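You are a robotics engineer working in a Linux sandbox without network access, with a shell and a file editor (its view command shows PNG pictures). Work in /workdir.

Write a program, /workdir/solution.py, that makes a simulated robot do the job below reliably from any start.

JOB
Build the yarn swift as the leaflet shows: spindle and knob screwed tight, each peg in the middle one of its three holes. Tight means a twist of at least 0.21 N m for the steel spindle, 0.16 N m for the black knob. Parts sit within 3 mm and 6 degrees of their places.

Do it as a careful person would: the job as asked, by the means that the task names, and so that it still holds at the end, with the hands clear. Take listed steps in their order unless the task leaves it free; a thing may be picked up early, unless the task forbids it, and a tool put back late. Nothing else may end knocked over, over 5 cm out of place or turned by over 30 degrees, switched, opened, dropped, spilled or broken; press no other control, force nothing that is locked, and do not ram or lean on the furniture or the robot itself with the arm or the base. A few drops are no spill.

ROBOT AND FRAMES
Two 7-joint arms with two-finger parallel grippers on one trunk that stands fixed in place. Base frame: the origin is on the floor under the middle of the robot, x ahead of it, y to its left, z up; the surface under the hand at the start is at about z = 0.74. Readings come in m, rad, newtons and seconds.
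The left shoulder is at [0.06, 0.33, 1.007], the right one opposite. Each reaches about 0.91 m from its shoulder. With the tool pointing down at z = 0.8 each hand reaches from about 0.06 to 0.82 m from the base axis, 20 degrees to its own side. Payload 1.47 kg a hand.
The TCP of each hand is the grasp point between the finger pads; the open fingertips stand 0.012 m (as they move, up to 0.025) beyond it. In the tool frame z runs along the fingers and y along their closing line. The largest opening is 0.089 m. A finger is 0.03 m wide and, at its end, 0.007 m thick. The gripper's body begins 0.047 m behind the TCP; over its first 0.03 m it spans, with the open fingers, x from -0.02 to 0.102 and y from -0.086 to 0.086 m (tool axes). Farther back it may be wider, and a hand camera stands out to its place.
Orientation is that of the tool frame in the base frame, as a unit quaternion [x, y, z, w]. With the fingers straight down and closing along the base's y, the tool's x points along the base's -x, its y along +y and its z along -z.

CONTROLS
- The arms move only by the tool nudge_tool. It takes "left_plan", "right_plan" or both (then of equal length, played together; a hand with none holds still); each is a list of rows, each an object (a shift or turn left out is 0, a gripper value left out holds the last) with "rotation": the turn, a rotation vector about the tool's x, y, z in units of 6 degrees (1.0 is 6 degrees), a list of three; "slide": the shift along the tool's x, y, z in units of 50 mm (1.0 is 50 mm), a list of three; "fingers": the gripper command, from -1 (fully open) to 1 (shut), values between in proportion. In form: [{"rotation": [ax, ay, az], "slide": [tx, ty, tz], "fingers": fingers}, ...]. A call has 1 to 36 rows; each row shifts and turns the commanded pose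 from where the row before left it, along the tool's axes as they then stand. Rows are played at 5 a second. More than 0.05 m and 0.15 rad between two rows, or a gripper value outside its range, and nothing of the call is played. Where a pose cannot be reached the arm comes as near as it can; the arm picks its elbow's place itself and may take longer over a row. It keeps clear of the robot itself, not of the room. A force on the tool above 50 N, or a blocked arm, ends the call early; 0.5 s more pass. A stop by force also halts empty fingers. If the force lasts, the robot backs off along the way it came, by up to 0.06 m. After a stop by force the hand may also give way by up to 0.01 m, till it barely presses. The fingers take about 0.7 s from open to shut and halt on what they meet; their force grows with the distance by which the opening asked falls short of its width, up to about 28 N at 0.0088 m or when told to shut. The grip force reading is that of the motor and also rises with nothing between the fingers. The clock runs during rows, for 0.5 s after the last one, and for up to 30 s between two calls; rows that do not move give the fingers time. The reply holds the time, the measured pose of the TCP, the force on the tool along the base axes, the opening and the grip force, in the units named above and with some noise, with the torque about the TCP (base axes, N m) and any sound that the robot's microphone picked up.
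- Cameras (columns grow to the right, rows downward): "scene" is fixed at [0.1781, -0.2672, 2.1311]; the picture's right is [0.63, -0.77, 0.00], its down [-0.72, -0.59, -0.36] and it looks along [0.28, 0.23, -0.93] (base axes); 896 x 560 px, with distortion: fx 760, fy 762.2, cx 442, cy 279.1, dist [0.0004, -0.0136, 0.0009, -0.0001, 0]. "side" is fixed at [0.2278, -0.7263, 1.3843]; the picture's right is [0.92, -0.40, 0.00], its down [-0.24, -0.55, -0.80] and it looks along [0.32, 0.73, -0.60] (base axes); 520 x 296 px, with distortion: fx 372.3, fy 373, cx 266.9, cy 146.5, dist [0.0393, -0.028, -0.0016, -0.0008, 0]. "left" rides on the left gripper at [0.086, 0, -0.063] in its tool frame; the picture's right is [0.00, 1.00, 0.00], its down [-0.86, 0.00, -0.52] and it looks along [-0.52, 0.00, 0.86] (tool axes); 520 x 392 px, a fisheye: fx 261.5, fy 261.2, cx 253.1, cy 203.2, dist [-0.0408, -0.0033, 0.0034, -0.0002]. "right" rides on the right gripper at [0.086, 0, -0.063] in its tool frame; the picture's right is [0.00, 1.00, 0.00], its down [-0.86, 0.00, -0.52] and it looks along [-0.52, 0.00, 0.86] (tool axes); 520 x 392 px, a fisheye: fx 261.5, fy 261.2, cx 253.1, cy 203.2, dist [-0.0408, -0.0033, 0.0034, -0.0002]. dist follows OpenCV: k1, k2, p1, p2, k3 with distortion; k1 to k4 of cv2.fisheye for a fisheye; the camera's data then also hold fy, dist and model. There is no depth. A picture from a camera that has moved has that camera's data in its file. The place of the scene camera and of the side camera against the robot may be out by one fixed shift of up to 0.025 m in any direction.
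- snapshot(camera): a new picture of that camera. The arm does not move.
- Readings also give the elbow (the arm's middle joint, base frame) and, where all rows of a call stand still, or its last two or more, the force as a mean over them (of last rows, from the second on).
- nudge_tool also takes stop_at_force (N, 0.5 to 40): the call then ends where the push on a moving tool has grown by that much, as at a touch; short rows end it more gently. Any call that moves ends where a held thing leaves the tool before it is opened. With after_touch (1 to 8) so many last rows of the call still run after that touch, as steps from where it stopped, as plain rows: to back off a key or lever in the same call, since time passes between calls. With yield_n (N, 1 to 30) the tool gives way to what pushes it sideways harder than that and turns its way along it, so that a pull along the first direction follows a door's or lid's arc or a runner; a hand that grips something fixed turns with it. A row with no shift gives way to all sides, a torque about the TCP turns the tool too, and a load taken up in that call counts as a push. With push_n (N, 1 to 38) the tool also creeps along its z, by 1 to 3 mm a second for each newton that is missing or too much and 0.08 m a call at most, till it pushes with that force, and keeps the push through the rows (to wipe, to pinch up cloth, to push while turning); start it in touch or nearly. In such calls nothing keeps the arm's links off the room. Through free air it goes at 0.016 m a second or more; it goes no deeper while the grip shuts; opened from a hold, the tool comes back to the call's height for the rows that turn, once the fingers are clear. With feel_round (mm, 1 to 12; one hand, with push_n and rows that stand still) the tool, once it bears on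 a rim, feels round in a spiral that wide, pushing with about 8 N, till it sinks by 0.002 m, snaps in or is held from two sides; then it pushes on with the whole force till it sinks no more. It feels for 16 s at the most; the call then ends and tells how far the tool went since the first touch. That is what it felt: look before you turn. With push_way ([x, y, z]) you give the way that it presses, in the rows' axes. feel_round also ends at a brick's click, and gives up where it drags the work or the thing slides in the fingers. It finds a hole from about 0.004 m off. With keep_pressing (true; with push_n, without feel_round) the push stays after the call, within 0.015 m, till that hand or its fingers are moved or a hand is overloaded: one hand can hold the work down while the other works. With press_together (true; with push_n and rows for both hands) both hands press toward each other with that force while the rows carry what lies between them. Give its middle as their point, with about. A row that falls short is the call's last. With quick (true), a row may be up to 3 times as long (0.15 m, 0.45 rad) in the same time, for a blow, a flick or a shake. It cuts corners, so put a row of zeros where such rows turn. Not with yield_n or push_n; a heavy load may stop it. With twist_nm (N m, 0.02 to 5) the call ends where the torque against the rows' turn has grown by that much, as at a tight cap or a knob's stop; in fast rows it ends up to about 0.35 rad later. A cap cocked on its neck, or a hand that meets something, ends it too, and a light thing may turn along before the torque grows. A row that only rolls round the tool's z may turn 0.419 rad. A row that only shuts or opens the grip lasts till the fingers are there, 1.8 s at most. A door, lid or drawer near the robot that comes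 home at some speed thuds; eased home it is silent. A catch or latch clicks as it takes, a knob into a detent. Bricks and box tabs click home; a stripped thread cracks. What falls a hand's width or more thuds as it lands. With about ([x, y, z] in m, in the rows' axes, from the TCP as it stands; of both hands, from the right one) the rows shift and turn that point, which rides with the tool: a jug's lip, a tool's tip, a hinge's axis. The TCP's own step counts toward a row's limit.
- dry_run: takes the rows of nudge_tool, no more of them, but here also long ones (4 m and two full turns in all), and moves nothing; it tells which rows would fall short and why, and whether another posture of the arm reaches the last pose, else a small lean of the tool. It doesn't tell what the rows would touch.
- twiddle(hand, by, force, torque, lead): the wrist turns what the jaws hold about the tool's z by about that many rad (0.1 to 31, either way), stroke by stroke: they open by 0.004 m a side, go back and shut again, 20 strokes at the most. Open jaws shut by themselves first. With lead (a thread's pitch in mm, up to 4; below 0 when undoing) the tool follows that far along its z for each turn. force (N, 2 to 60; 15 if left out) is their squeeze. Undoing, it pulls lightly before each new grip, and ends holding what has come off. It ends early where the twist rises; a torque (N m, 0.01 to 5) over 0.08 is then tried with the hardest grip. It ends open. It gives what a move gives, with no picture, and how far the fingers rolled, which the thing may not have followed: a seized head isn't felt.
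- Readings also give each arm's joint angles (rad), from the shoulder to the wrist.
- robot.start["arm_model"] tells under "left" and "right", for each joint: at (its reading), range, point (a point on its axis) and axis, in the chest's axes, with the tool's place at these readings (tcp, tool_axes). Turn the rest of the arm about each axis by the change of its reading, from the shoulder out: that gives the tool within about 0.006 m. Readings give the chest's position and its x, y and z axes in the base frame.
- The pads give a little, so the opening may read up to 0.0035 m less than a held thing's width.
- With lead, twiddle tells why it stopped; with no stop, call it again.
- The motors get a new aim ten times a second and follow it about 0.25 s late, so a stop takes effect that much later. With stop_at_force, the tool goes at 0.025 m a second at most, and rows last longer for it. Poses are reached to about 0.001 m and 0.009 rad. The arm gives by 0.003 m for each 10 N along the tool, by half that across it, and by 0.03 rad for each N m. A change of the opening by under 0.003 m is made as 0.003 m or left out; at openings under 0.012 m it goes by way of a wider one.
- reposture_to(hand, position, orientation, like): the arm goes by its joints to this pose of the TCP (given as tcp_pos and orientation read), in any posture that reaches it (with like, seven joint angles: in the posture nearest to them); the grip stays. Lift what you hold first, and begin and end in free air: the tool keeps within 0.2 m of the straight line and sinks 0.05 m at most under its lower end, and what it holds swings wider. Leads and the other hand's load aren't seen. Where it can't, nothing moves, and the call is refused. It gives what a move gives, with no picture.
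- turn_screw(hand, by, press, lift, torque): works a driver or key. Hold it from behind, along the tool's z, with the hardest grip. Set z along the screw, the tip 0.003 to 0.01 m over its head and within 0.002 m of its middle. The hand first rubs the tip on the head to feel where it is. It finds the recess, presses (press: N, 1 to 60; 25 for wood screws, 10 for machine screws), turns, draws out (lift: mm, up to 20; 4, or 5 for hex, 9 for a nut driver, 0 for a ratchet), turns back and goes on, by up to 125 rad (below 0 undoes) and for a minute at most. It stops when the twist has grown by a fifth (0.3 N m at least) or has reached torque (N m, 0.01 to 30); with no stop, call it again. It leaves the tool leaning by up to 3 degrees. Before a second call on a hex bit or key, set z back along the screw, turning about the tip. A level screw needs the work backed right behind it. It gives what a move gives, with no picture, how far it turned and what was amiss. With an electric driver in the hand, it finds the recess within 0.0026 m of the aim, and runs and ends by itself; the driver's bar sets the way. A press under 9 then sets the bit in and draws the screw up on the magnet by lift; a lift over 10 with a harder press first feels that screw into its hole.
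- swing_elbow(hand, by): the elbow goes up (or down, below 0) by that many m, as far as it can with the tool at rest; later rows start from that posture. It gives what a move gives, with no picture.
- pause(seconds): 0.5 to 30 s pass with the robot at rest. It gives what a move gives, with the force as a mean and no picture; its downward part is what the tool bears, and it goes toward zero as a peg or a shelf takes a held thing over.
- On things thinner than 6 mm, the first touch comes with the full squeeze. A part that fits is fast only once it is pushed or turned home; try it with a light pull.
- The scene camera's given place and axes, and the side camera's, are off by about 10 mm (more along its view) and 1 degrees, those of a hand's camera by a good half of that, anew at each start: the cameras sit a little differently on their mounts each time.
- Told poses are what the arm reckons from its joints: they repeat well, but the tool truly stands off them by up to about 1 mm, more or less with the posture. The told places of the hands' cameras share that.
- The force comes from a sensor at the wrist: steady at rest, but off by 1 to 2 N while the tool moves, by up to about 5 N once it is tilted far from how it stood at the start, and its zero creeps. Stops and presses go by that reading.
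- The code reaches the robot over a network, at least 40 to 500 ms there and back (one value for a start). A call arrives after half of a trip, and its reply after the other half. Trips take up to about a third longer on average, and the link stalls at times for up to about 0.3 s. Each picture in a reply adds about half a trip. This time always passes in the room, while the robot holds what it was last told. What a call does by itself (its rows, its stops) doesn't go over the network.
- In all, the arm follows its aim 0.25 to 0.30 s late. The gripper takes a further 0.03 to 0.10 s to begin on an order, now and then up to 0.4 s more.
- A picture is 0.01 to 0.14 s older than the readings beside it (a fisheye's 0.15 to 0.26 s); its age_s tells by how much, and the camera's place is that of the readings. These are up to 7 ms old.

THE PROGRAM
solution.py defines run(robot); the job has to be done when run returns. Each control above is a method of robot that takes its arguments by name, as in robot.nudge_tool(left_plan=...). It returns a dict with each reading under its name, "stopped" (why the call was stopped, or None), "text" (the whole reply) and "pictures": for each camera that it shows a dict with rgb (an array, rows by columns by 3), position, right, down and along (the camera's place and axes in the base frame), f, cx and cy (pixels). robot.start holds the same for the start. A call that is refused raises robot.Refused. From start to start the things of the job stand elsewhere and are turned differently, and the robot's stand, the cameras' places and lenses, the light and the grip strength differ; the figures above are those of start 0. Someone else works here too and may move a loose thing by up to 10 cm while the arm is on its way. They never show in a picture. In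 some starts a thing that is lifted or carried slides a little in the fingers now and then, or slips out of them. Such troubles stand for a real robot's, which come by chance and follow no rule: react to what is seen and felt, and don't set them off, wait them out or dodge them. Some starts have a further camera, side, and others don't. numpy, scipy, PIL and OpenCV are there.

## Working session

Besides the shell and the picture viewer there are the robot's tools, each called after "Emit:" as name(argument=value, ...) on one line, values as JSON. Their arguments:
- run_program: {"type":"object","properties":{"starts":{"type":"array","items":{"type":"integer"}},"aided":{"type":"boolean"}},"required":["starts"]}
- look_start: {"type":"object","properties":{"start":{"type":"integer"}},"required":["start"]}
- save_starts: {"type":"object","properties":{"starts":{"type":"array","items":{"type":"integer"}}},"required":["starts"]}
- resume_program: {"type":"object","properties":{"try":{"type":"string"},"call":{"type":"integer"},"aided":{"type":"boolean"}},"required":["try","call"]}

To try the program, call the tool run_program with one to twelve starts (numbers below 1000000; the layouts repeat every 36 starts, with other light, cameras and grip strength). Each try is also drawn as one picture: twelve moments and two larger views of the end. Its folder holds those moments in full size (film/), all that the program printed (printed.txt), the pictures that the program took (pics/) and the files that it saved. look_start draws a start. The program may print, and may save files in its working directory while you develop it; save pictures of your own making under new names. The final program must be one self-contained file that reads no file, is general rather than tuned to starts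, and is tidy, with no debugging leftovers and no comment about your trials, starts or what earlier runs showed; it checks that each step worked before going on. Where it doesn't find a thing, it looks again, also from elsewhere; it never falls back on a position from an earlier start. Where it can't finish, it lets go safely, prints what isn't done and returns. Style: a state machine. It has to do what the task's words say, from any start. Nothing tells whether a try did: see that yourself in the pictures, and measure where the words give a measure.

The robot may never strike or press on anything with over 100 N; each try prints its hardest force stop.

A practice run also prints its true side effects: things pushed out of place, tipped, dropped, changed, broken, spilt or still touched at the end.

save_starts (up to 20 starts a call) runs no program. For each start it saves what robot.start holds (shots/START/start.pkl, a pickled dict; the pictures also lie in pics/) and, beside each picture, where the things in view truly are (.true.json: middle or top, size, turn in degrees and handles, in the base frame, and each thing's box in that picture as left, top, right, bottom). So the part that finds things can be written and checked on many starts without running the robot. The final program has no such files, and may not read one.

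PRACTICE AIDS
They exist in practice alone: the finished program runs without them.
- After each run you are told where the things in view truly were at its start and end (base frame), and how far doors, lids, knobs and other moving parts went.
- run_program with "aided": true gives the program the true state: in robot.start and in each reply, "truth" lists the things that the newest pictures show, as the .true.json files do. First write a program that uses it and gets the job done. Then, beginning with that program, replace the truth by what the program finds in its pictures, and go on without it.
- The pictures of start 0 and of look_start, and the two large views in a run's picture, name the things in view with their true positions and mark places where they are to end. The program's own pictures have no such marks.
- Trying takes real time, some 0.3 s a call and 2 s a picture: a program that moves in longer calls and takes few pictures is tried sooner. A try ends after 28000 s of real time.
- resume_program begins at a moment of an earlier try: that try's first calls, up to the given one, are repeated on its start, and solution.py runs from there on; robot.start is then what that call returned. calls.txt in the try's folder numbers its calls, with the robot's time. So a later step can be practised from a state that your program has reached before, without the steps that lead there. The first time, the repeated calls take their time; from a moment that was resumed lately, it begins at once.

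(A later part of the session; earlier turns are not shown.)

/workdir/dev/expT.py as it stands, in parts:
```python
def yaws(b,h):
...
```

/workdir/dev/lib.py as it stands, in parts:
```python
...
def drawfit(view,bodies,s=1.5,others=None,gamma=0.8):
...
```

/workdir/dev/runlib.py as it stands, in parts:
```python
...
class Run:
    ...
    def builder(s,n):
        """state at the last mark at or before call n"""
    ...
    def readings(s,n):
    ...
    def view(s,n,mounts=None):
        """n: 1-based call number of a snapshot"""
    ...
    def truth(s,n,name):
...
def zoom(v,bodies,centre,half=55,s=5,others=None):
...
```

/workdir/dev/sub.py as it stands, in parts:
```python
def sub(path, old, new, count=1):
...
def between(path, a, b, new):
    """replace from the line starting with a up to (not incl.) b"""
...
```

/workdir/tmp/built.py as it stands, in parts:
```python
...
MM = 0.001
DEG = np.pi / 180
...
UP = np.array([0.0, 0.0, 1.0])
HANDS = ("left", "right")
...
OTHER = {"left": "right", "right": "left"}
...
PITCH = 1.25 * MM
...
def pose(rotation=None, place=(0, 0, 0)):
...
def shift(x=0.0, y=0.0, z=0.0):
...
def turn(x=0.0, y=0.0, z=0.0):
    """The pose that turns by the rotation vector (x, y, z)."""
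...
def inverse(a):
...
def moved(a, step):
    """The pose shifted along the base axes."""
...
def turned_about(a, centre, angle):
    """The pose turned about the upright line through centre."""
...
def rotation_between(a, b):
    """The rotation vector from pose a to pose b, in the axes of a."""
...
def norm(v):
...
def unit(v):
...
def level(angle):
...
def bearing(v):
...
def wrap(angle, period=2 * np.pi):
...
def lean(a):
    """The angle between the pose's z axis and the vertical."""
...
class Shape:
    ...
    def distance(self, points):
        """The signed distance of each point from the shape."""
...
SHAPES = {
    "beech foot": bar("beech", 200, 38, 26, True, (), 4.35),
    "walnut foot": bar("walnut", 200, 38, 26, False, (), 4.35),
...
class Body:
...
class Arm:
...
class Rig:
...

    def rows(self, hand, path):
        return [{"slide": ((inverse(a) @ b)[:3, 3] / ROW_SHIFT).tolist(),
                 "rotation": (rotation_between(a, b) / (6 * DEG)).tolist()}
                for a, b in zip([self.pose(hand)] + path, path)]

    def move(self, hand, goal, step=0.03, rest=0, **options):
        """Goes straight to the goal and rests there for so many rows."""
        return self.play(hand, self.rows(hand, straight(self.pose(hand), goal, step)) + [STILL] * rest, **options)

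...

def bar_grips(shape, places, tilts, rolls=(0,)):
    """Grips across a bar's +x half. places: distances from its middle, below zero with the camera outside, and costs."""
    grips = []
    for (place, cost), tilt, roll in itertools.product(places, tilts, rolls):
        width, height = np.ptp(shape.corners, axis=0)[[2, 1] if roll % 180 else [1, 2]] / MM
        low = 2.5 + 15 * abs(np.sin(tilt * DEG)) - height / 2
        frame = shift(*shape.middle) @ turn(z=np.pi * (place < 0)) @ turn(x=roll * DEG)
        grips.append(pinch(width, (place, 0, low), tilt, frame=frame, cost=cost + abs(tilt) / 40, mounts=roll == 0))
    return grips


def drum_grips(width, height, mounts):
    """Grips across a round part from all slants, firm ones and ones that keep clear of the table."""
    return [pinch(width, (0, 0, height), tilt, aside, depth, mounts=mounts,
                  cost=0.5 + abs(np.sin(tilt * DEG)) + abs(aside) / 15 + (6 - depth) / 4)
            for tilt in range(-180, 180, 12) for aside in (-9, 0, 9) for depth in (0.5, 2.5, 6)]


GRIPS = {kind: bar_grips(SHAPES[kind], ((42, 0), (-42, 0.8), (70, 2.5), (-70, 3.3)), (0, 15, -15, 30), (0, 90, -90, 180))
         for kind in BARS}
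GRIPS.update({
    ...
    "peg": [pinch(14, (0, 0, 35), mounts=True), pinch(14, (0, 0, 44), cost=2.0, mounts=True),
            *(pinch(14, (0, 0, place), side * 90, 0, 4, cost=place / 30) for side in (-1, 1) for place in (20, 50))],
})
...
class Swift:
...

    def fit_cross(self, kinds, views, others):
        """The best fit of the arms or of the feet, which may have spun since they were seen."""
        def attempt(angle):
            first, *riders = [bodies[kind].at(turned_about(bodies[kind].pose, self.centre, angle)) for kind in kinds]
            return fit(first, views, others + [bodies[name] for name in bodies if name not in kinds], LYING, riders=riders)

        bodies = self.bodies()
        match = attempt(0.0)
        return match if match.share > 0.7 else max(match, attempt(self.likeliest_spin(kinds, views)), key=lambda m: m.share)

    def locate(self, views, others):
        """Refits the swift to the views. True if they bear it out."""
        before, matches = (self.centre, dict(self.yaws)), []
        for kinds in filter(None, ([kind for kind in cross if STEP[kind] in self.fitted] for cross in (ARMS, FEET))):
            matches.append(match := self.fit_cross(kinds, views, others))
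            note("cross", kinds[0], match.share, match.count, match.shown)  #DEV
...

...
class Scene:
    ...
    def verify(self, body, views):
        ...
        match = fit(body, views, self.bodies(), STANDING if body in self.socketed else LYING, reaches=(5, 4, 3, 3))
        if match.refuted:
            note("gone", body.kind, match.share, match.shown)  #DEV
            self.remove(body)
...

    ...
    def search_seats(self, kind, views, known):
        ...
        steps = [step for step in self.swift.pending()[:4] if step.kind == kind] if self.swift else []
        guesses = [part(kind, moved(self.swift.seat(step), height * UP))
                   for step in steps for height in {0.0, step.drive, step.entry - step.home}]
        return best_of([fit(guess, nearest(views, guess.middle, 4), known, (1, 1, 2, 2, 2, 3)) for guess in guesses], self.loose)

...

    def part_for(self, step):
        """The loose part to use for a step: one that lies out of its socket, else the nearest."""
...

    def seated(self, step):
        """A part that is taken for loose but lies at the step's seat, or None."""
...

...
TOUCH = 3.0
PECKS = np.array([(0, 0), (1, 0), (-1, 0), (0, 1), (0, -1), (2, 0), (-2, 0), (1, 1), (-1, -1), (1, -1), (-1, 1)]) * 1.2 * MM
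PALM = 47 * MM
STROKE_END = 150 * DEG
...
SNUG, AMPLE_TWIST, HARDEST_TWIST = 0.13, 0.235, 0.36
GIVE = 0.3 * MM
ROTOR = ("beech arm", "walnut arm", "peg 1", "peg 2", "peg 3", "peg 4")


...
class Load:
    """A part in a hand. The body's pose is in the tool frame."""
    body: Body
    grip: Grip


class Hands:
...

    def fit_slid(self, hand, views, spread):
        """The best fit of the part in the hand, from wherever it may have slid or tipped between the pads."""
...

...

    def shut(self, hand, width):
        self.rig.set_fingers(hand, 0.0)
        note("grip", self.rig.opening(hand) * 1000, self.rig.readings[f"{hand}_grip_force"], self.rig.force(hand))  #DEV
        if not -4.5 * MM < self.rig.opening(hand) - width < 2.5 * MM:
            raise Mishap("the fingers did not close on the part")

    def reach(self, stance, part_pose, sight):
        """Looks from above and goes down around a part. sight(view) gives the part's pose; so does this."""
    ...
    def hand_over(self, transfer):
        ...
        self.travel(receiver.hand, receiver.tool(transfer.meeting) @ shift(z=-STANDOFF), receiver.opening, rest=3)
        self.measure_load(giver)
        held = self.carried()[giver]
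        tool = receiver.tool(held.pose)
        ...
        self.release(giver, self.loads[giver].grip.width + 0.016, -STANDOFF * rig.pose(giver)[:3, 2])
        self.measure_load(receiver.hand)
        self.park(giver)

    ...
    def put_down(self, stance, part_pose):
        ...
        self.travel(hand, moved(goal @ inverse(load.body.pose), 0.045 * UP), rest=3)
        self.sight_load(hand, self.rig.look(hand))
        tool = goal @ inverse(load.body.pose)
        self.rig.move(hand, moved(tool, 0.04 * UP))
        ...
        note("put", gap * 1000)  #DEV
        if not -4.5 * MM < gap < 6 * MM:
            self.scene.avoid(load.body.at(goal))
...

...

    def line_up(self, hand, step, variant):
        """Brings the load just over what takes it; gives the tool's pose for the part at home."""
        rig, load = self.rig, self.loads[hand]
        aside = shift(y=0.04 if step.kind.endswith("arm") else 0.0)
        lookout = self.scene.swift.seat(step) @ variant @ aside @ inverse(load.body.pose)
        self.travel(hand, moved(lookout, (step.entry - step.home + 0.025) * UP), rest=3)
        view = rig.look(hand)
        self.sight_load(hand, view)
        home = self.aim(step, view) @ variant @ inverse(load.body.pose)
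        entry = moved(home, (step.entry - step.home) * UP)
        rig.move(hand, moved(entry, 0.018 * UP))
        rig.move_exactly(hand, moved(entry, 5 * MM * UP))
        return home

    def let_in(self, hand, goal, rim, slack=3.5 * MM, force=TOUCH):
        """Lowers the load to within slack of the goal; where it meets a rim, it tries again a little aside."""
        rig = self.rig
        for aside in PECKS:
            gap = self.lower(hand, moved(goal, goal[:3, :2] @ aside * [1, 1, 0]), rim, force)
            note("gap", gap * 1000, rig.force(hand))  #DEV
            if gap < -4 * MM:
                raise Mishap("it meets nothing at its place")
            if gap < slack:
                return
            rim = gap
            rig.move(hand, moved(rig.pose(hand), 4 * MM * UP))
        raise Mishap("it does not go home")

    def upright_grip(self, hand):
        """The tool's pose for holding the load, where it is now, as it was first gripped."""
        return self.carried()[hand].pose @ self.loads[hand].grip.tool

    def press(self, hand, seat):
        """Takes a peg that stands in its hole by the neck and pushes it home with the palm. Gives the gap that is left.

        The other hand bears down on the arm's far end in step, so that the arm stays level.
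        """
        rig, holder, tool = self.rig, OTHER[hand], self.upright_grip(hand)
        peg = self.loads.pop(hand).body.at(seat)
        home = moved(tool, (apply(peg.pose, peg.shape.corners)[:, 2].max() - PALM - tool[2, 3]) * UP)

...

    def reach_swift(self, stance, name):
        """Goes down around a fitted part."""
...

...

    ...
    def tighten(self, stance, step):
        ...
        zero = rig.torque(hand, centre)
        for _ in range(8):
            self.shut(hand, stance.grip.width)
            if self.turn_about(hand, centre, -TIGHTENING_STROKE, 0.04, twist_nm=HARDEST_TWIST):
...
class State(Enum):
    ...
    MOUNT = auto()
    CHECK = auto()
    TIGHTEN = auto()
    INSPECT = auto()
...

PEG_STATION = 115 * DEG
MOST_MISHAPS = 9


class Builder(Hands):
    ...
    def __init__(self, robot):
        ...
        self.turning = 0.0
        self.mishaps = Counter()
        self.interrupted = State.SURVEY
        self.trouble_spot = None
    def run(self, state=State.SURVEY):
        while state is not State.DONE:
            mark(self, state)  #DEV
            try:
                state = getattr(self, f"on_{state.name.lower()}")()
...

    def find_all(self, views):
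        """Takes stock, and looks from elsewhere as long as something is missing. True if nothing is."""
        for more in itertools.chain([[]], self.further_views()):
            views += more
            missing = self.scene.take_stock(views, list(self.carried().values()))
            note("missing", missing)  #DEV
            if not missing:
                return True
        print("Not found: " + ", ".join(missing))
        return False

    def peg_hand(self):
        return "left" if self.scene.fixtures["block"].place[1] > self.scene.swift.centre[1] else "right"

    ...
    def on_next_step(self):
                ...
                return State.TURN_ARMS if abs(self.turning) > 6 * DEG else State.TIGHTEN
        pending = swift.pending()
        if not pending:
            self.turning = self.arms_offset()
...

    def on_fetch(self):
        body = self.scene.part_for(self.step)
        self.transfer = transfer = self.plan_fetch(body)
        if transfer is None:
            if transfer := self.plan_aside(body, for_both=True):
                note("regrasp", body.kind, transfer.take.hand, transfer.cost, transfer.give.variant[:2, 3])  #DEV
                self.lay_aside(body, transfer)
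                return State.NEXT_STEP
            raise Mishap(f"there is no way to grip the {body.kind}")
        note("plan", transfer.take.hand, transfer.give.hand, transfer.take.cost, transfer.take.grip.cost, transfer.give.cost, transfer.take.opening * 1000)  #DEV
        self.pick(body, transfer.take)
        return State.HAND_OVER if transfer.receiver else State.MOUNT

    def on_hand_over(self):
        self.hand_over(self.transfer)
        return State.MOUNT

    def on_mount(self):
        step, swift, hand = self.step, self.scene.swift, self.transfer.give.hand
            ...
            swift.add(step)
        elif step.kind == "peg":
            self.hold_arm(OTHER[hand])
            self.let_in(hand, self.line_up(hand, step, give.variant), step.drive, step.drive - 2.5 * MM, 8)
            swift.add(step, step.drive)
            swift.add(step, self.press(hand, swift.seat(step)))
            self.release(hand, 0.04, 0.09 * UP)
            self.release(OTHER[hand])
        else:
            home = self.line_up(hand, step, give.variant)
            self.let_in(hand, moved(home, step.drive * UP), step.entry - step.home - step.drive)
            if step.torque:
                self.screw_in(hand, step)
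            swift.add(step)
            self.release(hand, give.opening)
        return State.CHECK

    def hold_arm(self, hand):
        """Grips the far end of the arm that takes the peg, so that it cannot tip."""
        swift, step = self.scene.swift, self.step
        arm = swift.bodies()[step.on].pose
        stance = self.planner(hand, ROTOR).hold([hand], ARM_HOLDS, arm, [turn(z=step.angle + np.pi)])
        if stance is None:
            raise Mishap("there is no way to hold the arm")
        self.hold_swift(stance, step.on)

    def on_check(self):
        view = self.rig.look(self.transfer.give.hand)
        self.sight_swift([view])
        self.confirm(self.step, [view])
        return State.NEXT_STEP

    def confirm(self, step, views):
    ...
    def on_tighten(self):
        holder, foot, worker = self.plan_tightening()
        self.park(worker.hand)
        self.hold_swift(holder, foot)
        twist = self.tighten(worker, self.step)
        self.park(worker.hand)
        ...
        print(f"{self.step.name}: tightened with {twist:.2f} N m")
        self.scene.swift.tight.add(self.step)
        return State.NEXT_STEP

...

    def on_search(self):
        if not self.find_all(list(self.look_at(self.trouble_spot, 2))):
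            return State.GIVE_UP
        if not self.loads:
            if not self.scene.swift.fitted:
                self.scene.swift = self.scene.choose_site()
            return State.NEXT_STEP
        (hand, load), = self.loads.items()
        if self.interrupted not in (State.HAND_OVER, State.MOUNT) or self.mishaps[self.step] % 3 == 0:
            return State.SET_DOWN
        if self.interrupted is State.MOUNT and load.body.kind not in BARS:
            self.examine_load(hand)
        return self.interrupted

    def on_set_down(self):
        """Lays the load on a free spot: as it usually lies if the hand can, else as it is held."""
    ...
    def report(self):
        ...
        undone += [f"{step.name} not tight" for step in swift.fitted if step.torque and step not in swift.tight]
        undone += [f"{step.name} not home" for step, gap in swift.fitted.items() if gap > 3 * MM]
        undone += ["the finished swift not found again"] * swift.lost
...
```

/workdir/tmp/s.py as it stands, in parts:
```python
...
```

```bash
cd /workdir; cat dev/lib.py | head -60; sed -n '/FETCH spindle/,/MOUNT spindle/p' runs/028_start2/notes.txt | head -20; python3 tmp/s.py 028_start2 83 97 | cut -c1-170; python3 - <<'E'
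import sys; sys.path.insert(0,'/workdir/dev')
from runlib import *
R=Run('028_start2'); print(R.truth(87,'spindle'),R.truth(95,'spindle'))
E
```

```text
import sys,pickle,glob,time,types; sys.path.insert(0,'/workdir/dev')
from mosaic import mosaic
_src=''.join(open(f).read() for f in sorted(glob.glob('/workdir/src/[a-z]_*.py')))+open('/workdir/dev/devtail.py').read()
open('/workdir/tmp/built.py','w').write(_src); sys.path.insert(0,'/workdir/tmp')
from built import *
np.set_printoptions(precision=3,suppress=True,linewidth=170)
def tool(r,h): return pose(Rotation.from_quat(r[h+'_orientation']).as_matrix(),r[h+'_tcp_pos'])
def mkview(e,mounts=None):
    return View(e[2],e[1],told_mount(e[2],tool(e[3],e[1])) if mounts is None else mounts[e[1]],[Body('gripper',gripper(e[3][h+'_gripper_width']),tool(e[3],h)) for h in HANDS])
NAMES={'wooden spacer':'spacer','brass bearing ring':'ring','steel spindle':'spindle','black knob':'knob','peg block':'block','wooden peg':'peg'}
def truths(L):
    out=[]
    for e in L:
        for t in e[4] or []:
            if 'centre' in t and not any(o[0]==NAMES.get(t['name'],t['name']) and norm(o[1]-t['centre'])<0.01 for o in out): out.append((NAMES.get(t['name'],t['name']),np.array(t['centre']),t['yaw'],t['tilt']))
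    return out
def drawfit(view,bodies,s=1.5,others=None,gamma=0.8):
    im=cv2.resize(np.uint8(255*(view.rgb[...,::-1]/255)**gamma),None,fx=s,fy=s,interpolation=cv2.INTER_CUBIC)
    for b in bodies:
        t=trace(view,b,[o for o in (others if others is not None else bodies) if o is not b],3)
        if not t: continue
        px=view.pixels(apply(b.pose,t.points)); m=t.misses(b.pose)
        for p,f,d in zip(px,t.found,m):
            cv2.circle(im,tuple(int(v) for v in ((p+.5)*s-.5)*16),14,(0,255,0) if f and abs(d)<1 else (0,255,255) if f and abs(d)<1.8 else (0,0,255),-1,cv2.LINE_AA,4)
    return im
76 t=199 FETCH spindle
   76 plan left right 10.01 2.07 2.91 24.00
   79   ERR spindle [0.31 -1.4 0.71] tilt 98 98.50
   79 sight spindle [1.7 -2.1 0.00] 0.89 82
   82 grip 7.20 27.70 [-0.20 0.20 0.0]
83 t=220 HAND_OVER spindle
   87 measure 0.75 79 101
   87   ERR spindle [1.0 4.2 -4.8] tilt 48 49.20
   87 load [5.1 -0.83 0.16] [-1.2 0.23 0.00] 0.75 79
   92 grip 7.90 27.90 [-0.80 -0.80 -1.0]
   95 measure 0.65 92 128
   95   ERR spindle [0.31 3.9 -2.8] tilt 49 48.13
   95 load [-0.21 -0.34 -2.0] [0.87 -2.7 0.02] 0.65 92
96 t=253 MOUNT spindle
83 nudge l 4 {} t220.3 [756.4 113.5 803.5] F [0.2, 0.4, -1.6] M [-0.13, 0.03, -0.03] w7.2 
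84 nudge l 24 {} t226.1 [444.8 142.3 846.9] F [0.5, -0.1, -1.2] M [0.05, 0.02, -0.07] w7.2 
85 nudge r 19 {} t231.7 [379.7  28.5 944.9] F [-0.5, -0.8, -0.8] M [0.18, -0.07, -0.03] w31.7 
86 snap left
87 snap right
88 nudge r 17 {'stop_at_force': 4} t238.5 [405.3  72.6 897.2] F [-0.4, -0.8, -0.9] M [0.19, -0.05, -0.02] w31.7 
89 nudge r 3 {} t240.1 [404.3  73.1 897.2] F [-0.4, -1.0, -0.8] M [0.2, -0.05, -0.02] w31.7 
90 nudge r 3 {} t241.7 [405.2  72.  896.8] F [-0.5, -1.1, -1.1] M [0.23, -0.07, -0.03] w31.7 
91 nudge r 3 {} t243.3 [404.4  72.7 897.1] F [-0.2, -1.2, -1.3] M [0.26, -0.05, 0.01] w31.7 
92 nudge r 1 {} t244.9 [404.3  72.8 897.1] F [-0.8, -0.8, -1.0] M [0.26, -0.1, 0.01] w7.9 
93 nudge l 9 {} t247.9 [469.2 184.7 889.8] F [0.3, 0.0, -0.2] M [-0.03, 0.03, -0.03] w24.5 
94 snap left
95 snap right
96 nudge l 10 {} t253.3 [ 380.2  441.  1029.8] F [0.0, 0.2, -0.2] M [-0.06, -0.01, -0.01] w24.5 
97 nudge r 29 {} t260.2 [493.5 -48.9 889.2] F [0.3, -0.6, -0.1] M [0.09, 0.04, -0.02] w7.9 
[{'name': 'steel spindle', 'centre': [0.42, 0.099, 0.872], 'size': [0.03, 0.03, 0.108], 'yaw': 74.0, 'tilt': 48, 'foot_top_z': [0.823, 0.921]}] [{'name': 'steel spindle', 'centre': [0.42, 0.098, 0.871], 'size': [0.03, 0.03, 0.108], 'yaw': 75.0, 'tilt': 49, 'foot_top_z': [0.822, 0.919]}]
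```

```bash
cd /workdir; cat > dev/t51.py <<'E'
import sys; sys.path.insert(0,'/workdir/dev')
from runlib import *
R=Run('028_start2'); b=R.builder(83); hand='left'
b.rig.readings=R.readings(87); vs=[R.view(86),R.view(87)]
held=b.carried()[hand]; T=np.array(R.truth(87,'spindle')[0]['centre'])
print('prior err',(held.middle-T)*1000, np.degrees(lean(held.pose)))
m=b.fit_slid(hand,vs,(4,0.5,4,0.5,4,0.5)); print(m.share,m.count,(m.body.middle-T)*1000)
j=judge(held,vs,[]); print('judge prior',j.share,j.count,j.shown)
m2=fit(held,vs,[],(1,0.5,1,0.5,2,0.5),vs[0].tool[:3,:3],(5,4,3,3)); print(m2.share,m2.count,(m2.body.middle-T)*1000)
rows=[np.hstack([zoom(v,[x],held.middle,70,4) for x in (held,m.body)]) for v in vs]
cv2.imwrite('tmp/a.png',np.vstack(rows))
E
python3 dev/t51.py
```

```text
prior err [ 0.155  0.956 -0.865] 48.95913157834811
0.746690983841948 79 [ 1.036  4.157 -4.813]
judge prior 0.7072658198680782 92 111
0.6982315710102807 89 [-0.768 -0.758  0.843]
```

View /workdir/tmp/a.png

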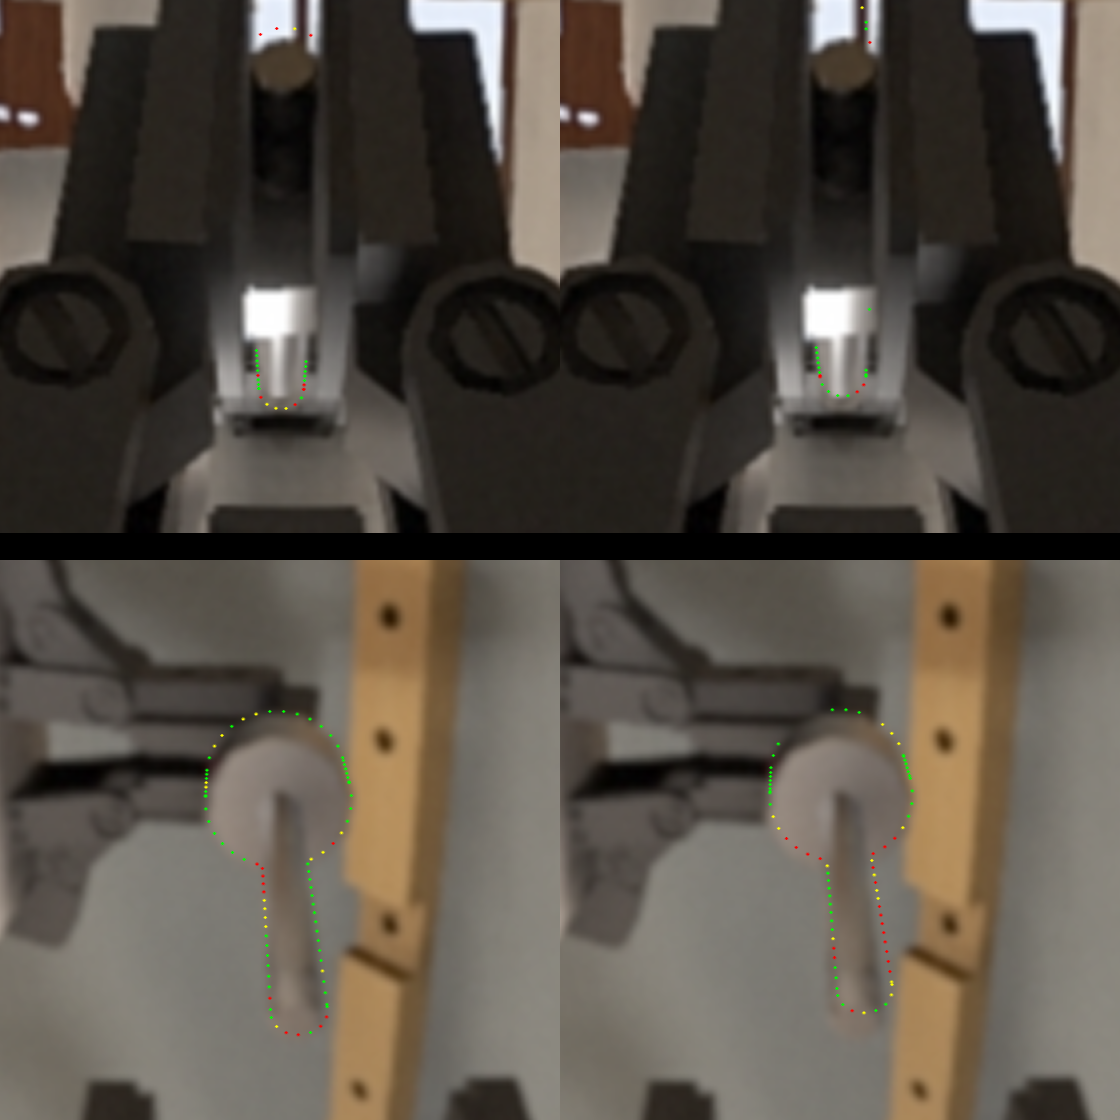

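```bash
cd /workdir; cat > dev/t52.py <<'E'
import sys; sys.path.insert(0,'/workdir/dev')
from runlib import *
R=Run('028_start1'); b=R.builder(304); v=R.view(306); sw=b.scene.swift
print(np.degrees(list(sw.yaws.values())), [ (t['name'],t['yaw']) for t in R.log[305][2]['truth'] if 'arm' in t['name'] or 'foot' in t['name']])
print(np.degrees(sw.likeliest_spin(list(ARMS),[v])))
bodies=sw.bodies()
for a in range(-14,8,2):
    f,*r=[bodies[k].at(turned_about(bodies[k].pose,sw.centre,a*DEG)) for k in ARMS]
    m=fit(f,[v],b.scene.around_swift()+[bodies[n] for n in bodies if n not in ARMS],LYING,riders=r); print(a,'%.2f'%m.share,m.count,m.shown,np.degrees(bearing(m.body.pose[:3,0])).round(1),(m.body.place-sw.centre)*1000)
cv2.imwrite('tmp/a.png',drawfit(v,list(bodies.values()),1.6))
E
python3 dev/t52.py
```

```text
[  45.717  137.237   89.319 -179.322] [('beech foot', -130.0), ('walnut foot', -39.0), ('beech arm', 82.0), ('walnut arm', 172.0)]
-8.0
-14 0.05 13 175 77.0 [-0.3    3.579 76.   ]
-12 0.06 11 153 81.8 [ 1.804  8.067 76.   ]
-10 0.06 11 167 80.3 [-2.538  4.429 76.   ]
-8 0.06 46 136 80.8 [-3.789 -4.168 76.   ]
-6 0.96 108 112 81.7 [ 6.978 -3.875 76.   ]
-4 0.96 108 112 81.7 [ 6.994 -3.844 76.   ]
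-2 0.16 23 124 87.2 [-3.512  3.095 76.   ]
0 0.09 13 122 89.5 [-2.606  1.854 76.   ]
2 0.20 23 119 80.6 [  3.612 -23.326  76.   ]
4 0.02 4 116 93.5 [-0.543  1.814 76.   ]
6 0.02 4 115 94.0 [-0.52   2.836 76.   ]
```

View /workdir/tmp/a.png

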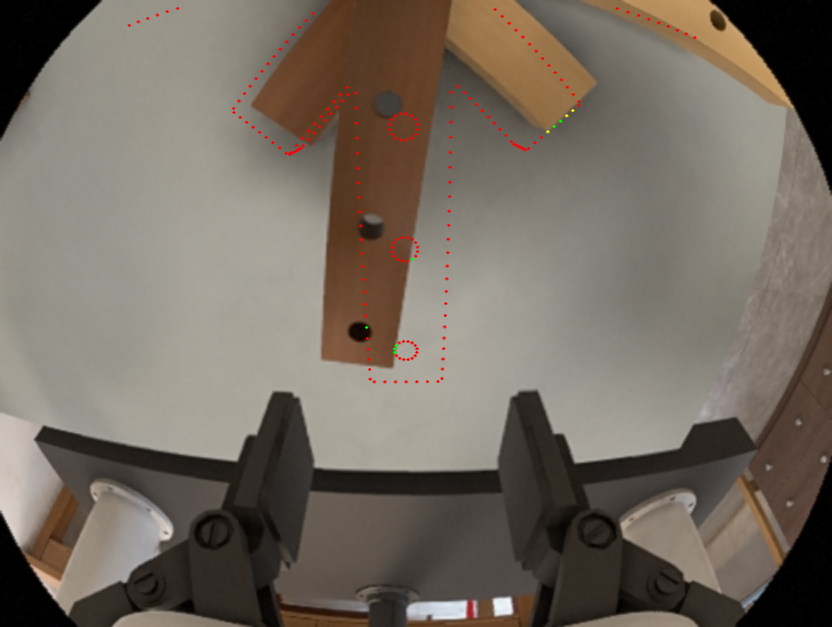

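```bash
cd /workdir; cp -r src tmp/src_ctx7; cat dev/sub.py; cat > tmp/p2.py <<'E'
import sys; sys.path.insert(0,'/workdir/dev'); from sub import *

# rows never too long
sub(A,'''    def rows(self, hand, path):
        return [{"slide": ((inverse(a) @ b)[:3, 3] / ROW_SHIFT).tolist(),
                 "rotation": (rotation_between(a, b) / (6 * DEG)).tolist()}
                for a, b in zip([self.pose(hand)] + path, path)]
''','''    def rows(self, hand, path):
        """The rows that take the tool through the poses, one for each unless it is too far."""
        start = self.pose(hand)
        path = [step for a, b in itertools.pairwise([start] + path) for step in straight(a, b, 0.048)]
        return [{"slide": ((inverse(a) @ b)[:3, 3] / ROW_SHIFT).tolist(),
                 "rotation": (rotation_between(a, b) / (6 * DEG)).tolist()}
                for a, b in itertools.pairwise([start] + path)]
''')

# leaning grips
between(P,'def bar_grips(','def drum_grips(','''def bar_grips(shape, places, tilts, rolls=(0,)):
    """Grips across a bar's +x half, tilted along it and rolled about it.

    places: distances from its middle, below zero with the camera outside, and their costs.
    """
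    grips = []
    for (place, cost), tilt, roll in itertools.product(places, tilts, rolls):
        slant = abs(wrap(roll, 90))
        width, height = np.ptp(shape.corners, axis=0)[[2, 1] if round(roll / 90) % 2 else [1, 2]] / MM
        low = 2.5 + 15 * abs(np.sin(tilt * DEG)) + (width / 2 + 13) * np.sin(slant * DEG) - height / 2
        frame = shift(*shape.middle) @ turn(z=np.pi * (place < 0)) @ turn(x=roll * DEG)
        grips.append(pinch(width + slant / 8, (place, 0, low), tilt, frame=frame, mounts=roll == 0,
                           cost=cost + abs(tilt) / 40 + slant / 2))
    return grips


''')
sub(P,'''GRIPS = {kind: bar_grips(SHAPES[kind], ((42, 0), (-42, 0.8), (70, 2.5), (-70, 3.3)), (0, 15, -15, 30), (0, 90, -90, 180))
         for kind in BARS}''','''GRIPS = {kind: bar_grips(SHAPES[kind], ((42, 0), (-42, 0.8), (70, 2.5), (-70, 3.3)), (0, 15, -15, 30),
                         (0, 90, -90, 180, 9, -9, 16, -16)) for kind in BARS}''')
sub(P,'''            *(pinch(14, (0, 0, place), side * 90, 0, 4, cost=place / 30) for side in (-1, 1) for place in (20, 50))],''',
'''            *(pinch(14, (0, 0, place), side * (90 + tilt), 0, depth, cost=place / 30 + abs(tilt) / 15)
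              for side in (-1, 1) for place in (20, 50, 75)
              for tilt, depth in ((0, 4), (20, 1), (-20, 1), (35, -3), (-35, -3)))],''')

# swift fit with a wider capture range
between(S,'    def fit_cross(','    def locate(','''    def fit_cross(self, kinds, views, others):
        """The best fit of the arms or of the feet, which may have spun and shifted since they were seen."""
        def attempt(angle, reaches):
            first, *riders = [bodies[kind].at(turned_about(bodies[kind].pose, self.centre, angle)) for kind in kinds]
            return fit(first, views, others, LYING, reaches=(*reaches, 8, 5, 3, 3), riders=riders)

        bodies = self.bodies()
        others = others + [bodies[name] for name in bodies if name not in kinds]
        match = attempt(0.0, ())
        if match.share > 0.7:
            return match
        spin = self.likeliest_spin(kinds, views)
        return max(match, attempt(spin, ()), attempt(spin, (22, 14)), key=lambda m: m.share)

''')
sub(S,'''        guesses = [part(kind, moved(self.swift.seat(step), height * UP))
                   for step in steps for height in {0.0, step.drive, step.entry - step.home}]''',
'''        notch = SHAPES[kind].middle[2] if kind in BARS else 0.0
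        guesses = [part(kind, moved(self.swift.seat(step), height * UP))
                   for step in steps for height in {0.0, notch, step.drive, step.entry - step.home}]''')
between(S,'    def part_for(','    def seated(','''    def parts_for(self, step):
        """The loose parts that suit a step: those out of their sockets first, then the nearest."""
        return sorted((body for body in self.loose if body.kind == step.kind),
                      key=lambda body: (body in self.socketed, self.distance(body, self.swift.centre)))

    def neighbours(self, body):
        """The parts that lie close beside one, the closest first."""
        gaps = {other: -overlap(body, other) for other in self.loose if other is not body and other not in self.socketed}
        return sorted((other for other in gaps if gaps[other] < 0.025), key=gaps.get)

''')

# loads
sub(K,'''PECKS = np.array([(0, 0), (1, 0), (-1, 0), (0, 1), (0, -1), (2, 0), (-2, 0), (1, 1), (-1, -1), (1, -1), (-1, 1)]) * 1.2 * MM
''','''PEG_PUSH = 9.0
SAG = 0.2 * MM
PECKS = np.array([(-0.3, 0), (-1.2, 0), (0.8, 0), (-0.3, 1), (-0.3, -1), (-2.1, 0), (1.7, 0),
                  (-1.2, 1), (-1.2, -1), (0.8, 1), (0.8, -1)]) * 1.2 * MM
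''')
sub(K,'''    """A part in a hand. The body's pose is in the tool frame."""
    body: Body
    grip: Grip
''','''    """A part in a hand. The body's pose is in the tool frame; hanging: the upward force read as it hangs free."""
    body: Body
    grip: Grip
    hanging: float = 0.0
''')
between(K,'    def fit_slid(','    def shut(','''    def fit_slid(self, hand, views):
        """The best fit of the part in the hand, from wherever it may have slid or tipped between the pads."""
        tool, load = views[0].grippers[HANDS.index(hand)].pose, self.loads[hand].body
        down = unit(tool[2, 1] * tool[:3, 1] - UP)
        axes = np.c_[np.cross(tool[:3, 1], down), tool[:3, 1], down]
        spread = (0.3, 0.2, 4, 0.2, 3, 0.2) if len(views) == 1 else (4, 0.5, 4, 0.5, 4, 0.5)
        guesses = [load.at(moved(tool @ turn(y=tip * DEG), drop * MM * down) @ load.pose)
                   for drop in (0, 4, 8, 13, 18) for tip in ((0, -6, 6, -14, 14) if load.shape.radius > 0.03 else (0,))]
        return max((fit(guess, views, self.scene.bodies(), spread, axes, (6, 4, 3, 3)) for guess in guesses),
                   key=lambda slid: slid.share * slid.count ** 0.25 - 0.5 * norm(rotation_between(tool @ load.pose, slid.body.pose)))

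    def sight_load(self, hand, views, may_have_slid=True):
        """Refits the part in the hand to a view from that hand, or to one from each. Gives the match."""
        tool, load = views[0].grippers[HANDS.index(hand)].pose, self.loads[hand].body
        spread = (0.8, 0.2, 0.1, 0.2, 0.4, 0.2) if len(views) == 1 else (1, 0.4, 1, 0.4, 1.5, 0.4)
        match = fit(load.at(tool @ load.pose), views, self.scene.bodies(), spread, tool[:3, :3], (5, 4, 3, 3))
        if may_have_slid and match.share < 0.9:
            slid = self.fit_slid(hand, views)
            note("slid?", match.share, match.count, match.shown, slid.share, slid.count, slid.shown)  #DEV
            if slid and (not match or slid.share > match.share + 1.2 / np.sqrt(slid.shown)):
                match = slid
        held = load.at(tool @ load.pose)  #DEV
        truth_note(self.rig, match.body)  #DEV
        note("load", len(views), (match.body.middle - held.middle) @ tool[:3, :3] * 1000, np.degrees(rotation_between(held.pose, match.body.pose)), match.share, match.count)  #DEV
        if match:
            load.pose = inverse(tool) @ match.body.pose
        return match

''')
sub(K,'''        self.measure_load(giver)
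''','''        self.sight_load(giver, [rig.look(hand) for hand in HANDS])
''')
sub(K,'''        self.measure_load(receiver.hand)
''','''        self.sight_load(receiver.hand, [rig.look(hand) for hand in HANDS])
''')
sub(K,'''        self.sight_load(hand, self.rig.look(hand))
''','''        self.sight_load(hand, [self.rig.look(hand)])
''')
sub(K,'''        if not -4.5 * MM < gap < 6 * MM:''','''        if not -5.5 * MM < gap < 9 * MM:''')
between(K,'    def line_up(','    def reach_swift(','''    def line_up(self, hand, step, variant):
        """Looks at the load and at what takes it. Gives the view and the load's pose at home."""
        rig, load = self.rig, self.loads[hand]
        aside = shift(y=0.04 if step.kind in ARMS else 0.0)
        lookout = self.scene.swift.seat(step) @ variant @ aside @ inverse(load.body.pose)
        self.travel(hand, moved(lookout, (step.entry - step.home + 0.025) * UP), rest=3)
        load.hanging, view = rig.force(hand)[2], rig.look(hand)
        if self.sight_load(hand, [view]).refuted:
            raise Mishap(f"the {step.kind} is askew in the fingers")
        return view, self.aim(step, view) @ variant

    def peck(self, hand, goal, rim, force, aside=(0.0, 0.0), exact=False):
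        """Sinks the load toward its goal from just over a rim. Gives how high it stops."""
        rig, tool = self.rig, goal @ inverse(self.loads[hand].body.pose)
        tool = moved(tool, tool[:3, :2] @ aside * [1, 1, 0])
        over = moved(tool, (rim + 5 * MM) * UP)
        if not exact:
            rig.move(hand, moved(rig.pose(hand), 4 * MM * UP))
        elif rig.move(hand, moved(tool, max((rig.pose(hand) - tool)[2, 3], rim + 0.012) * UP), stop_at_force=6):
            raise Mishap("it touches something beside its place")
        else:
            rig.move_exactly(hand, over)
        gap = self.lower(hand, tool, rim, force)
        note("gap", gap * 1000, rig.force(hand))  #DEV
        if gap < -5 * MM:
            raise Mishap("it meets nothing at its place")
        return gap

    def gauge(self, hand, view, early):
        """Corrects the load by a touch on a rim that came so much too early. Gives the correction."""
        if not 1.5 * MM < abs(early) < 9 * MM:
            return 0.0
        load = self.loads[hand].body
        load.pose = moved(load.pose, -early * view.tool[2, :3])
        note("gauge", early * 1000)  #DEV
        self.sight_load(hand, [view], may_have_slid=False)
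        return early

    def let_in(self, hand, step, variant):
        """Lowers the load into or over what takes it; where it meets a rim, it tries again a little aside.

        A peg first feels the arm beside its hole, since it goes in only a little way.
        """
        view, seat = self.line_up(hand, step, variant)
        is_peg, free_way = step.kind == "peg", step.entry - step.home - step.drive
        goal, rim = (seat, step.drive) if is_peg else (moved(seat, step.drive * UP), free_way)
        force = PEG_PUSH if is_peg else TOUCH
        slack = 9 * MM if step.kind in ("spacer", "ring", "beech arm") else 3.5 * MM
        beside = moved(goal, 11 * MM * self.scene.swift.seat(step)[:3, 0])
        gap = self.peck(hand, beside if is_peg else goal, rim, force, PECKS[0], exact=True)
        if gap < slack and not is_peg:
            return
        correction = self.gauge(hand, view, gap + SAG * force - rim)
        gap -= correction
        afresh = is_peg or bool(correction)
        slack = gap - 1.7 * MM if is_peg else slack
        for k, aside in enumerate(PECKS[0 if afresh else 1:]):
            gap = self.peck(hand, goal, gap, force, aside, exact=afresh and k == 0)
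            if gap < slack:
                return
        raise Mishap("it does not go home")

    def press(self, hand, seat):
        """Takes a peg that stands in its hole by the neck and pushes it home with the palm. Gives the gap that is left.

        The other hand bears down on the arm's far end in step, so that the arm stays level.
        """
        rig, arm, holder = self.rig, self.rig.arms[hand], OTHER[hand]
        home = arm.upright(seat[:3, 3] + (2 * SHAPES["peg"].middle[2] - PALM) * UP, arm.twist(rig.pose(hand)))

        def feel(expected):
            over = moved(home, (expected + 8 * MM) * UP)
            rig.play(hand, [fingers_row(0.026)] + rig.rows(hand, straight(rig.pose(hand), over, 5 * MM)))
            return self.lower(hand, home, expected)

        gap = feel(0.012)
        note("touch", gap * 1000)  #DEV
        for force, good in PRESSES:
            rig.set_fingers(hand, 0.0)
            rig.shift_both({hand: home[:3, 3] - force * GIVE * UP, holder: self.anchors[holder][:3, 3] - 0.6 * force * GIVE * UP},
                           1.5 * MM, stop_at_force=40)
            note("press", force, (rig.pose(hand) - home)[:3, 3] * 1000, (rig.pose(holder) - self.anchors[holder])[2, 3] * 1000, rig.force(hand), rig.force(holder))  #DEV
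            pressed = (rig.pose(hand) - home)[2, 3] + 1.3 * MM
            gap = min(feel(pressed), pressed)
            note("touch", gap * 1000)  #DEV
            if gap < good:
                break
        return gap

    def has_caught(self, hand, load):
        """Tries a screw with a light pull."""
        rig, start = self.rig, self.rig.pose(hand)
        caught = (rig.move(hand, moved(start, 8 * MM * UP), 0.7 * MM, rest=2, stop_at_force=1.8)
                  or rig.force(hand)[2] < load.hanging - 1.0)
        note("pull", caught, (rig.pose(hand) - start)[2, 3] * 1000, rig.force(hand)[2] - load.hanging)  #DEV
        if caught:
            rig.move(hand, moved(start, 1 * MM * UP), 1.5 * MM)
        return caught

    def screw_in(self, hand, step):
        """Runs the load down its thread, stroke by stroke, until it bears."""
        rig, arm, swift = self.rig, self.rig.arms[hand], self.scene.swift
        held, load = self.carried()[hand], self.loads.pop(hand)
        start = held.pose @ load.grip.tool
        needed, turned = step.drive / PITCH * 2 * np.pi + 1.0, arm.twist(start) + STROKE_END
        swift.add(step, step.drive)
        seated = self.turn_about(hand, held.place, -turned, ROW_TURN, push_n=3, twist_nm=SNUG)
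        for stroke in itertools.count():
            note("stroke", turned, (rig.pose(hand) - start)[:3, 3] * 1000, rig.force(hand), rig.readings[f"{hand}_moment"][2], seated)  #DEV
            if stroke == 1 and not self.has_caught(hand, load):
                del swift.fitted[step]
                self.loads[hand] = Load(held.at(inverse(load.grip.tool)), load.grip)
                raise Mishap("its thread has not caught")
            if stroke >= 1 and (seated or turned > needed - 0.5):
                return
            swift.add(step, (1 - turned / needed) * step.drive)
            regrip = arm.upright(start[:3, 3] - turned / needed * step.drive * UP, arm.twist(rig.pose(hand)))
            rig.play(hand, [fingers_row(load.grip.width + 0.012)] + rig.rows(hand, straight(rig.pose(hand), regrip, 5 * MM))
                     + rig.roll_rows(arm.twist(regrip) - STROKE_END) + [STILL, fingers_row(0.0)])
            self.check_grip(hand, load.grip.width)
            angle = min(arm.twist(rig.pose(hand)) + STROKE_END, needed - turned)
            seated = rig.play(hand, rig.roll_rows(angle), push_n=3, twist_nm=SNUG)
            turned += angle

''')
sub(K,'''        self.rig.set_fingers(hand, 0.0)
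        note("grip", self.rig.opening(hand) * 1000, self.rig.readings[f"{hand}_grip_force"], self.rig.force(hand))  #DEV
        if not''','''        self.rig.set_fingers(hand, 0.0)
        note("grip", self.rig.opening(hand) * 1000, self.rig.readings[f"{hand}_grip_force"], self.rig.force(hand))  #DEV
        self.check_grip(hand, width)

    def check_grip(self, hand, width):
        if not''')
sub(K,'''GIVE = 0.3 * MM
''','''GIVE = 0.3 * MM
PRESSES = ((12, 0.6 * MM), (22, 0.6 * MM), (32, 2.5 * MM), (38, 0.0))
''')
sub(K,'''        for _ in range(8):
            self.shut(hand, stance.grip.width)''','''        for _ in range(8 + int(self.scene.swift.fitted[step] / PITCH * 2 * np.pi / TIGHTENING_STROKE)):
            self.shut(hand, stance.grip.width)''')

# machine
sub(M,'''    CHECK = auto()
''','''    PRESS = auto()
    CHECK = auto()
''')
sub(M,'''MOST_MISHAPS = 9
''','''MOST_MISHAPS, MOST_STATES = 9, 80
''')
sub(M,'''        self.mishaps = Counter()
''','''        self.mishaps, self.states = Counter(), Counter()
''')
sub(M,'''            mark(self, state)  #DEV
''','''            self.states[self.step] += 1
            if self.states[self.step] > MOST_STATES:
                state = State.GIVE_UP
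            mark(self, state)  #DEV
''')
between(M,'    def find_all(','    def peg_hand(','''    def find_all(self, views):
        """Takes stock, and looks from elsewhere as long as something is missing. True if the step can go on."""
        for more in itertools.chain([[]], self.further_views()):
            views += more
            missing = self.scene.take_stock(views, list(self.carried().values()))
            note("missing", missing)  #DEV
            if not missing:
                return True
        print("Not found: " + ", ".join(missing))
        at_hand = self.step.kind not in missing or any(body.kind == self.step.kind for body in self.scene.loose)
        return at_hand and not {"swift", "block"} & set(missing)

''')
sub(M,'''        pending = swift.pending()
        if not pending:''','''        for step, gap in swift.fitted.items():
            if step.kind == "peg" and gap > PEG_SLACK and self.mishaps[step] < 4:
                self.step, self.turning = step, self.peg_turn(step)
                return State.TURN_ARMS if abs(self.turning) > 20 * DEG else State.PRESS
        pending = swift.pending()
        if not pending:''')
sub(M,'''PEG_STATION = 115 * DEG
''','''PEG_STATION = 115 * DEG
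PEG_SLACK = 3.5 * MM
''')
between(M,'    def on_fetch(','    def on_hand_over(','''    def on_fetch(self):
        """Takes up the step's part. Where no grip suits, it is laid out anew, or else a neighbour of it."""
        bodies = self.scene.parts_for(self.step)
        if not bodies:
            raise Mishap(f"the {self.step.kind} is missing")
        for body in bodies + self.scene.neighbours(bodies[0]):
            if transfer := body in bodies and self.plan_fetch(body):
                note("plan", transfer.take.hand, transfer.give.hand, transfer.take.cost, transfer.take.grip.cost, transfer.give.cost, transfer.take.opening * 1000)  #DEV
                self.transfer = transfer
                self.pick(body, transfer.take)
                return State.HAND_OVER if transfer.receiver else State.MOUNT
            if transfer := self.plan_aside(body, for_both=True):
                note("regrasp", body.kind, transfer.take.hand, transfer.cost, transfer.take.grip.cost, transfer.give.variant[:2, 3])  #DEV
                self.lay_aside(body, transfer)
                return State.NEXT_STEP
        raise Mishap(f"there is no way to grip the {self.step.kind}")

''')
between(M,'''        elif step.kind == "peg":
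            self.hold_arm(OTHER[hand])''','    def hold_arm(','''        elif step.kind == "peg":
            self.hold_arm(OTHER[hand])
            self.let_in(hand, step, give.variant)
            del self.loads[hand]
            swift.add(step, step.drive)
            return State.PRESS
        else:
            self.let_in(hand, step, give.variant)
            if step.torque:
                self.screw_in(hand, step)
            swift.add(step)
            self.release(hand, give.opening)
        return State.CHECK

    def on_press(self):
        step, swift, hand = self.step, self.scene.swift, self.peg_hand()
        if not self.anchors:
            self.park(hand)
            self.hold_arm(OTHER[hand])
            stance = self.planner(hand, [step.name]).hold([hand], GRIPS["peg"][:1], swift.bodies()[step.name].pose, symmetries("peg"))
            if stance is None:
                raise Mishap("there is no way to reach the peg")
            self.reach_swift(stance, step.name)
        swift.add(step, self.press(hand, swift.seat(step)))
        self.release(hand, 0.04, 0.09 * UP)
        self.release(OTHER[hand])
        if swift.fitted[step] > PEG_SLACK:
            raise Mishap("it does not go home")
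        return State.CHECK

''')
sub(M,'''        view = self.rig.look(self.transfer.give.hand)
''','''        view = self.rig.look(self.peg_hand() if self.step.kind == "peg" else self.transfer.give.hand)
''')
sub(M,'''        if match.refuted:
            del swift.fitted[step]''','''        if match.refuted or (match and step.kind in BARS and (match.body.place - body.place)[2] > 5 * MM):
            del swift.fitted[step]''')
sub(M,'''        self.park(worker.hand)
        self.release(holder.hand)
        if twist''','''        self.scene.swift.locate([self.rig.look(worker.hand)], self.scene.around_swift())
        self.park(worker.hand)
        self.release(holder.hand)
        if twist''')
sub(M,'''        self.scene.swift.tight.add(self.step)
''','''        self.scene.swift.add(self.step)
        self.scene.swift.tight.add(self.step)
''')
between(M,'    def on_search(','    def on_set_down(','''    def on_search(self):
        swift, views = self.scene.swift, list(self.look_at(self.trouble_spot, 2))
        if not self.find_all(views):
            return State.GIVE_UP
        if self.step in swift.fitted and self.interrupted in (State.MOUNT, State.PRESS, State.CHECK):
            self.confirm(self.step, nearest(views, swift.bodies()[self.step.name].middle, 3))
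        if not self.loads:
            if not swift.fitted:
                self.scene.swift = self.scene.choose_site()
            return State.NEXT_STEP
        if self.interrupted not in (State.HAND_OVER, State.MOUNT) or self.mishaps[self.step] % 3 == 0:
            return State.SET_DOWN
        return self.interrupted

''')
sub(M,'''if gap > 3 * MM]''','''if gap > PEG_SLACK]''')
E
python3 tmp/p2.py && python3 dev/build.py dev && python3 dev/t50.py | grep -v inf | grep -E "True True|^028|^\[" | cut -c1-160 | head -40
```

```text
def sub(path, old, new, count=1):
    s=open(path).read(); assert s.count(old)>=1, (path, old[:60]); open(path,'w').write(s.replace(old,new,count))
def between(path, a, b, new):
    """replace from the line starting with a up to (not incl.) b"""
    s=open(path).read(); i=s.index(a); j=s.index(b,i+1) if b else len(s); open(path,'w').write(s[:i]+new+s[j:])
G,V,A,P,S,K,M=['/workdir/src/'+n for n in ('a_geometry.py','b_vision.py','c_arms.py','d_plan.py','e_scene.py','f_skills.py','g_machine.py')]
2567 lines
028_start14 115 walnut foot [[ 0.345 -0.393]Traceback (most recent call last):
  File "/workdir/dev/t50.py", line 5, in <module>
    body=b.scene.part_for(b.step); print(body.middle)
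         ^^^^^^^^^^^^^^^^
AttributeError: 'Scene' object has no attribute 'part_for'. Did you mean: 'parts_for'?
```

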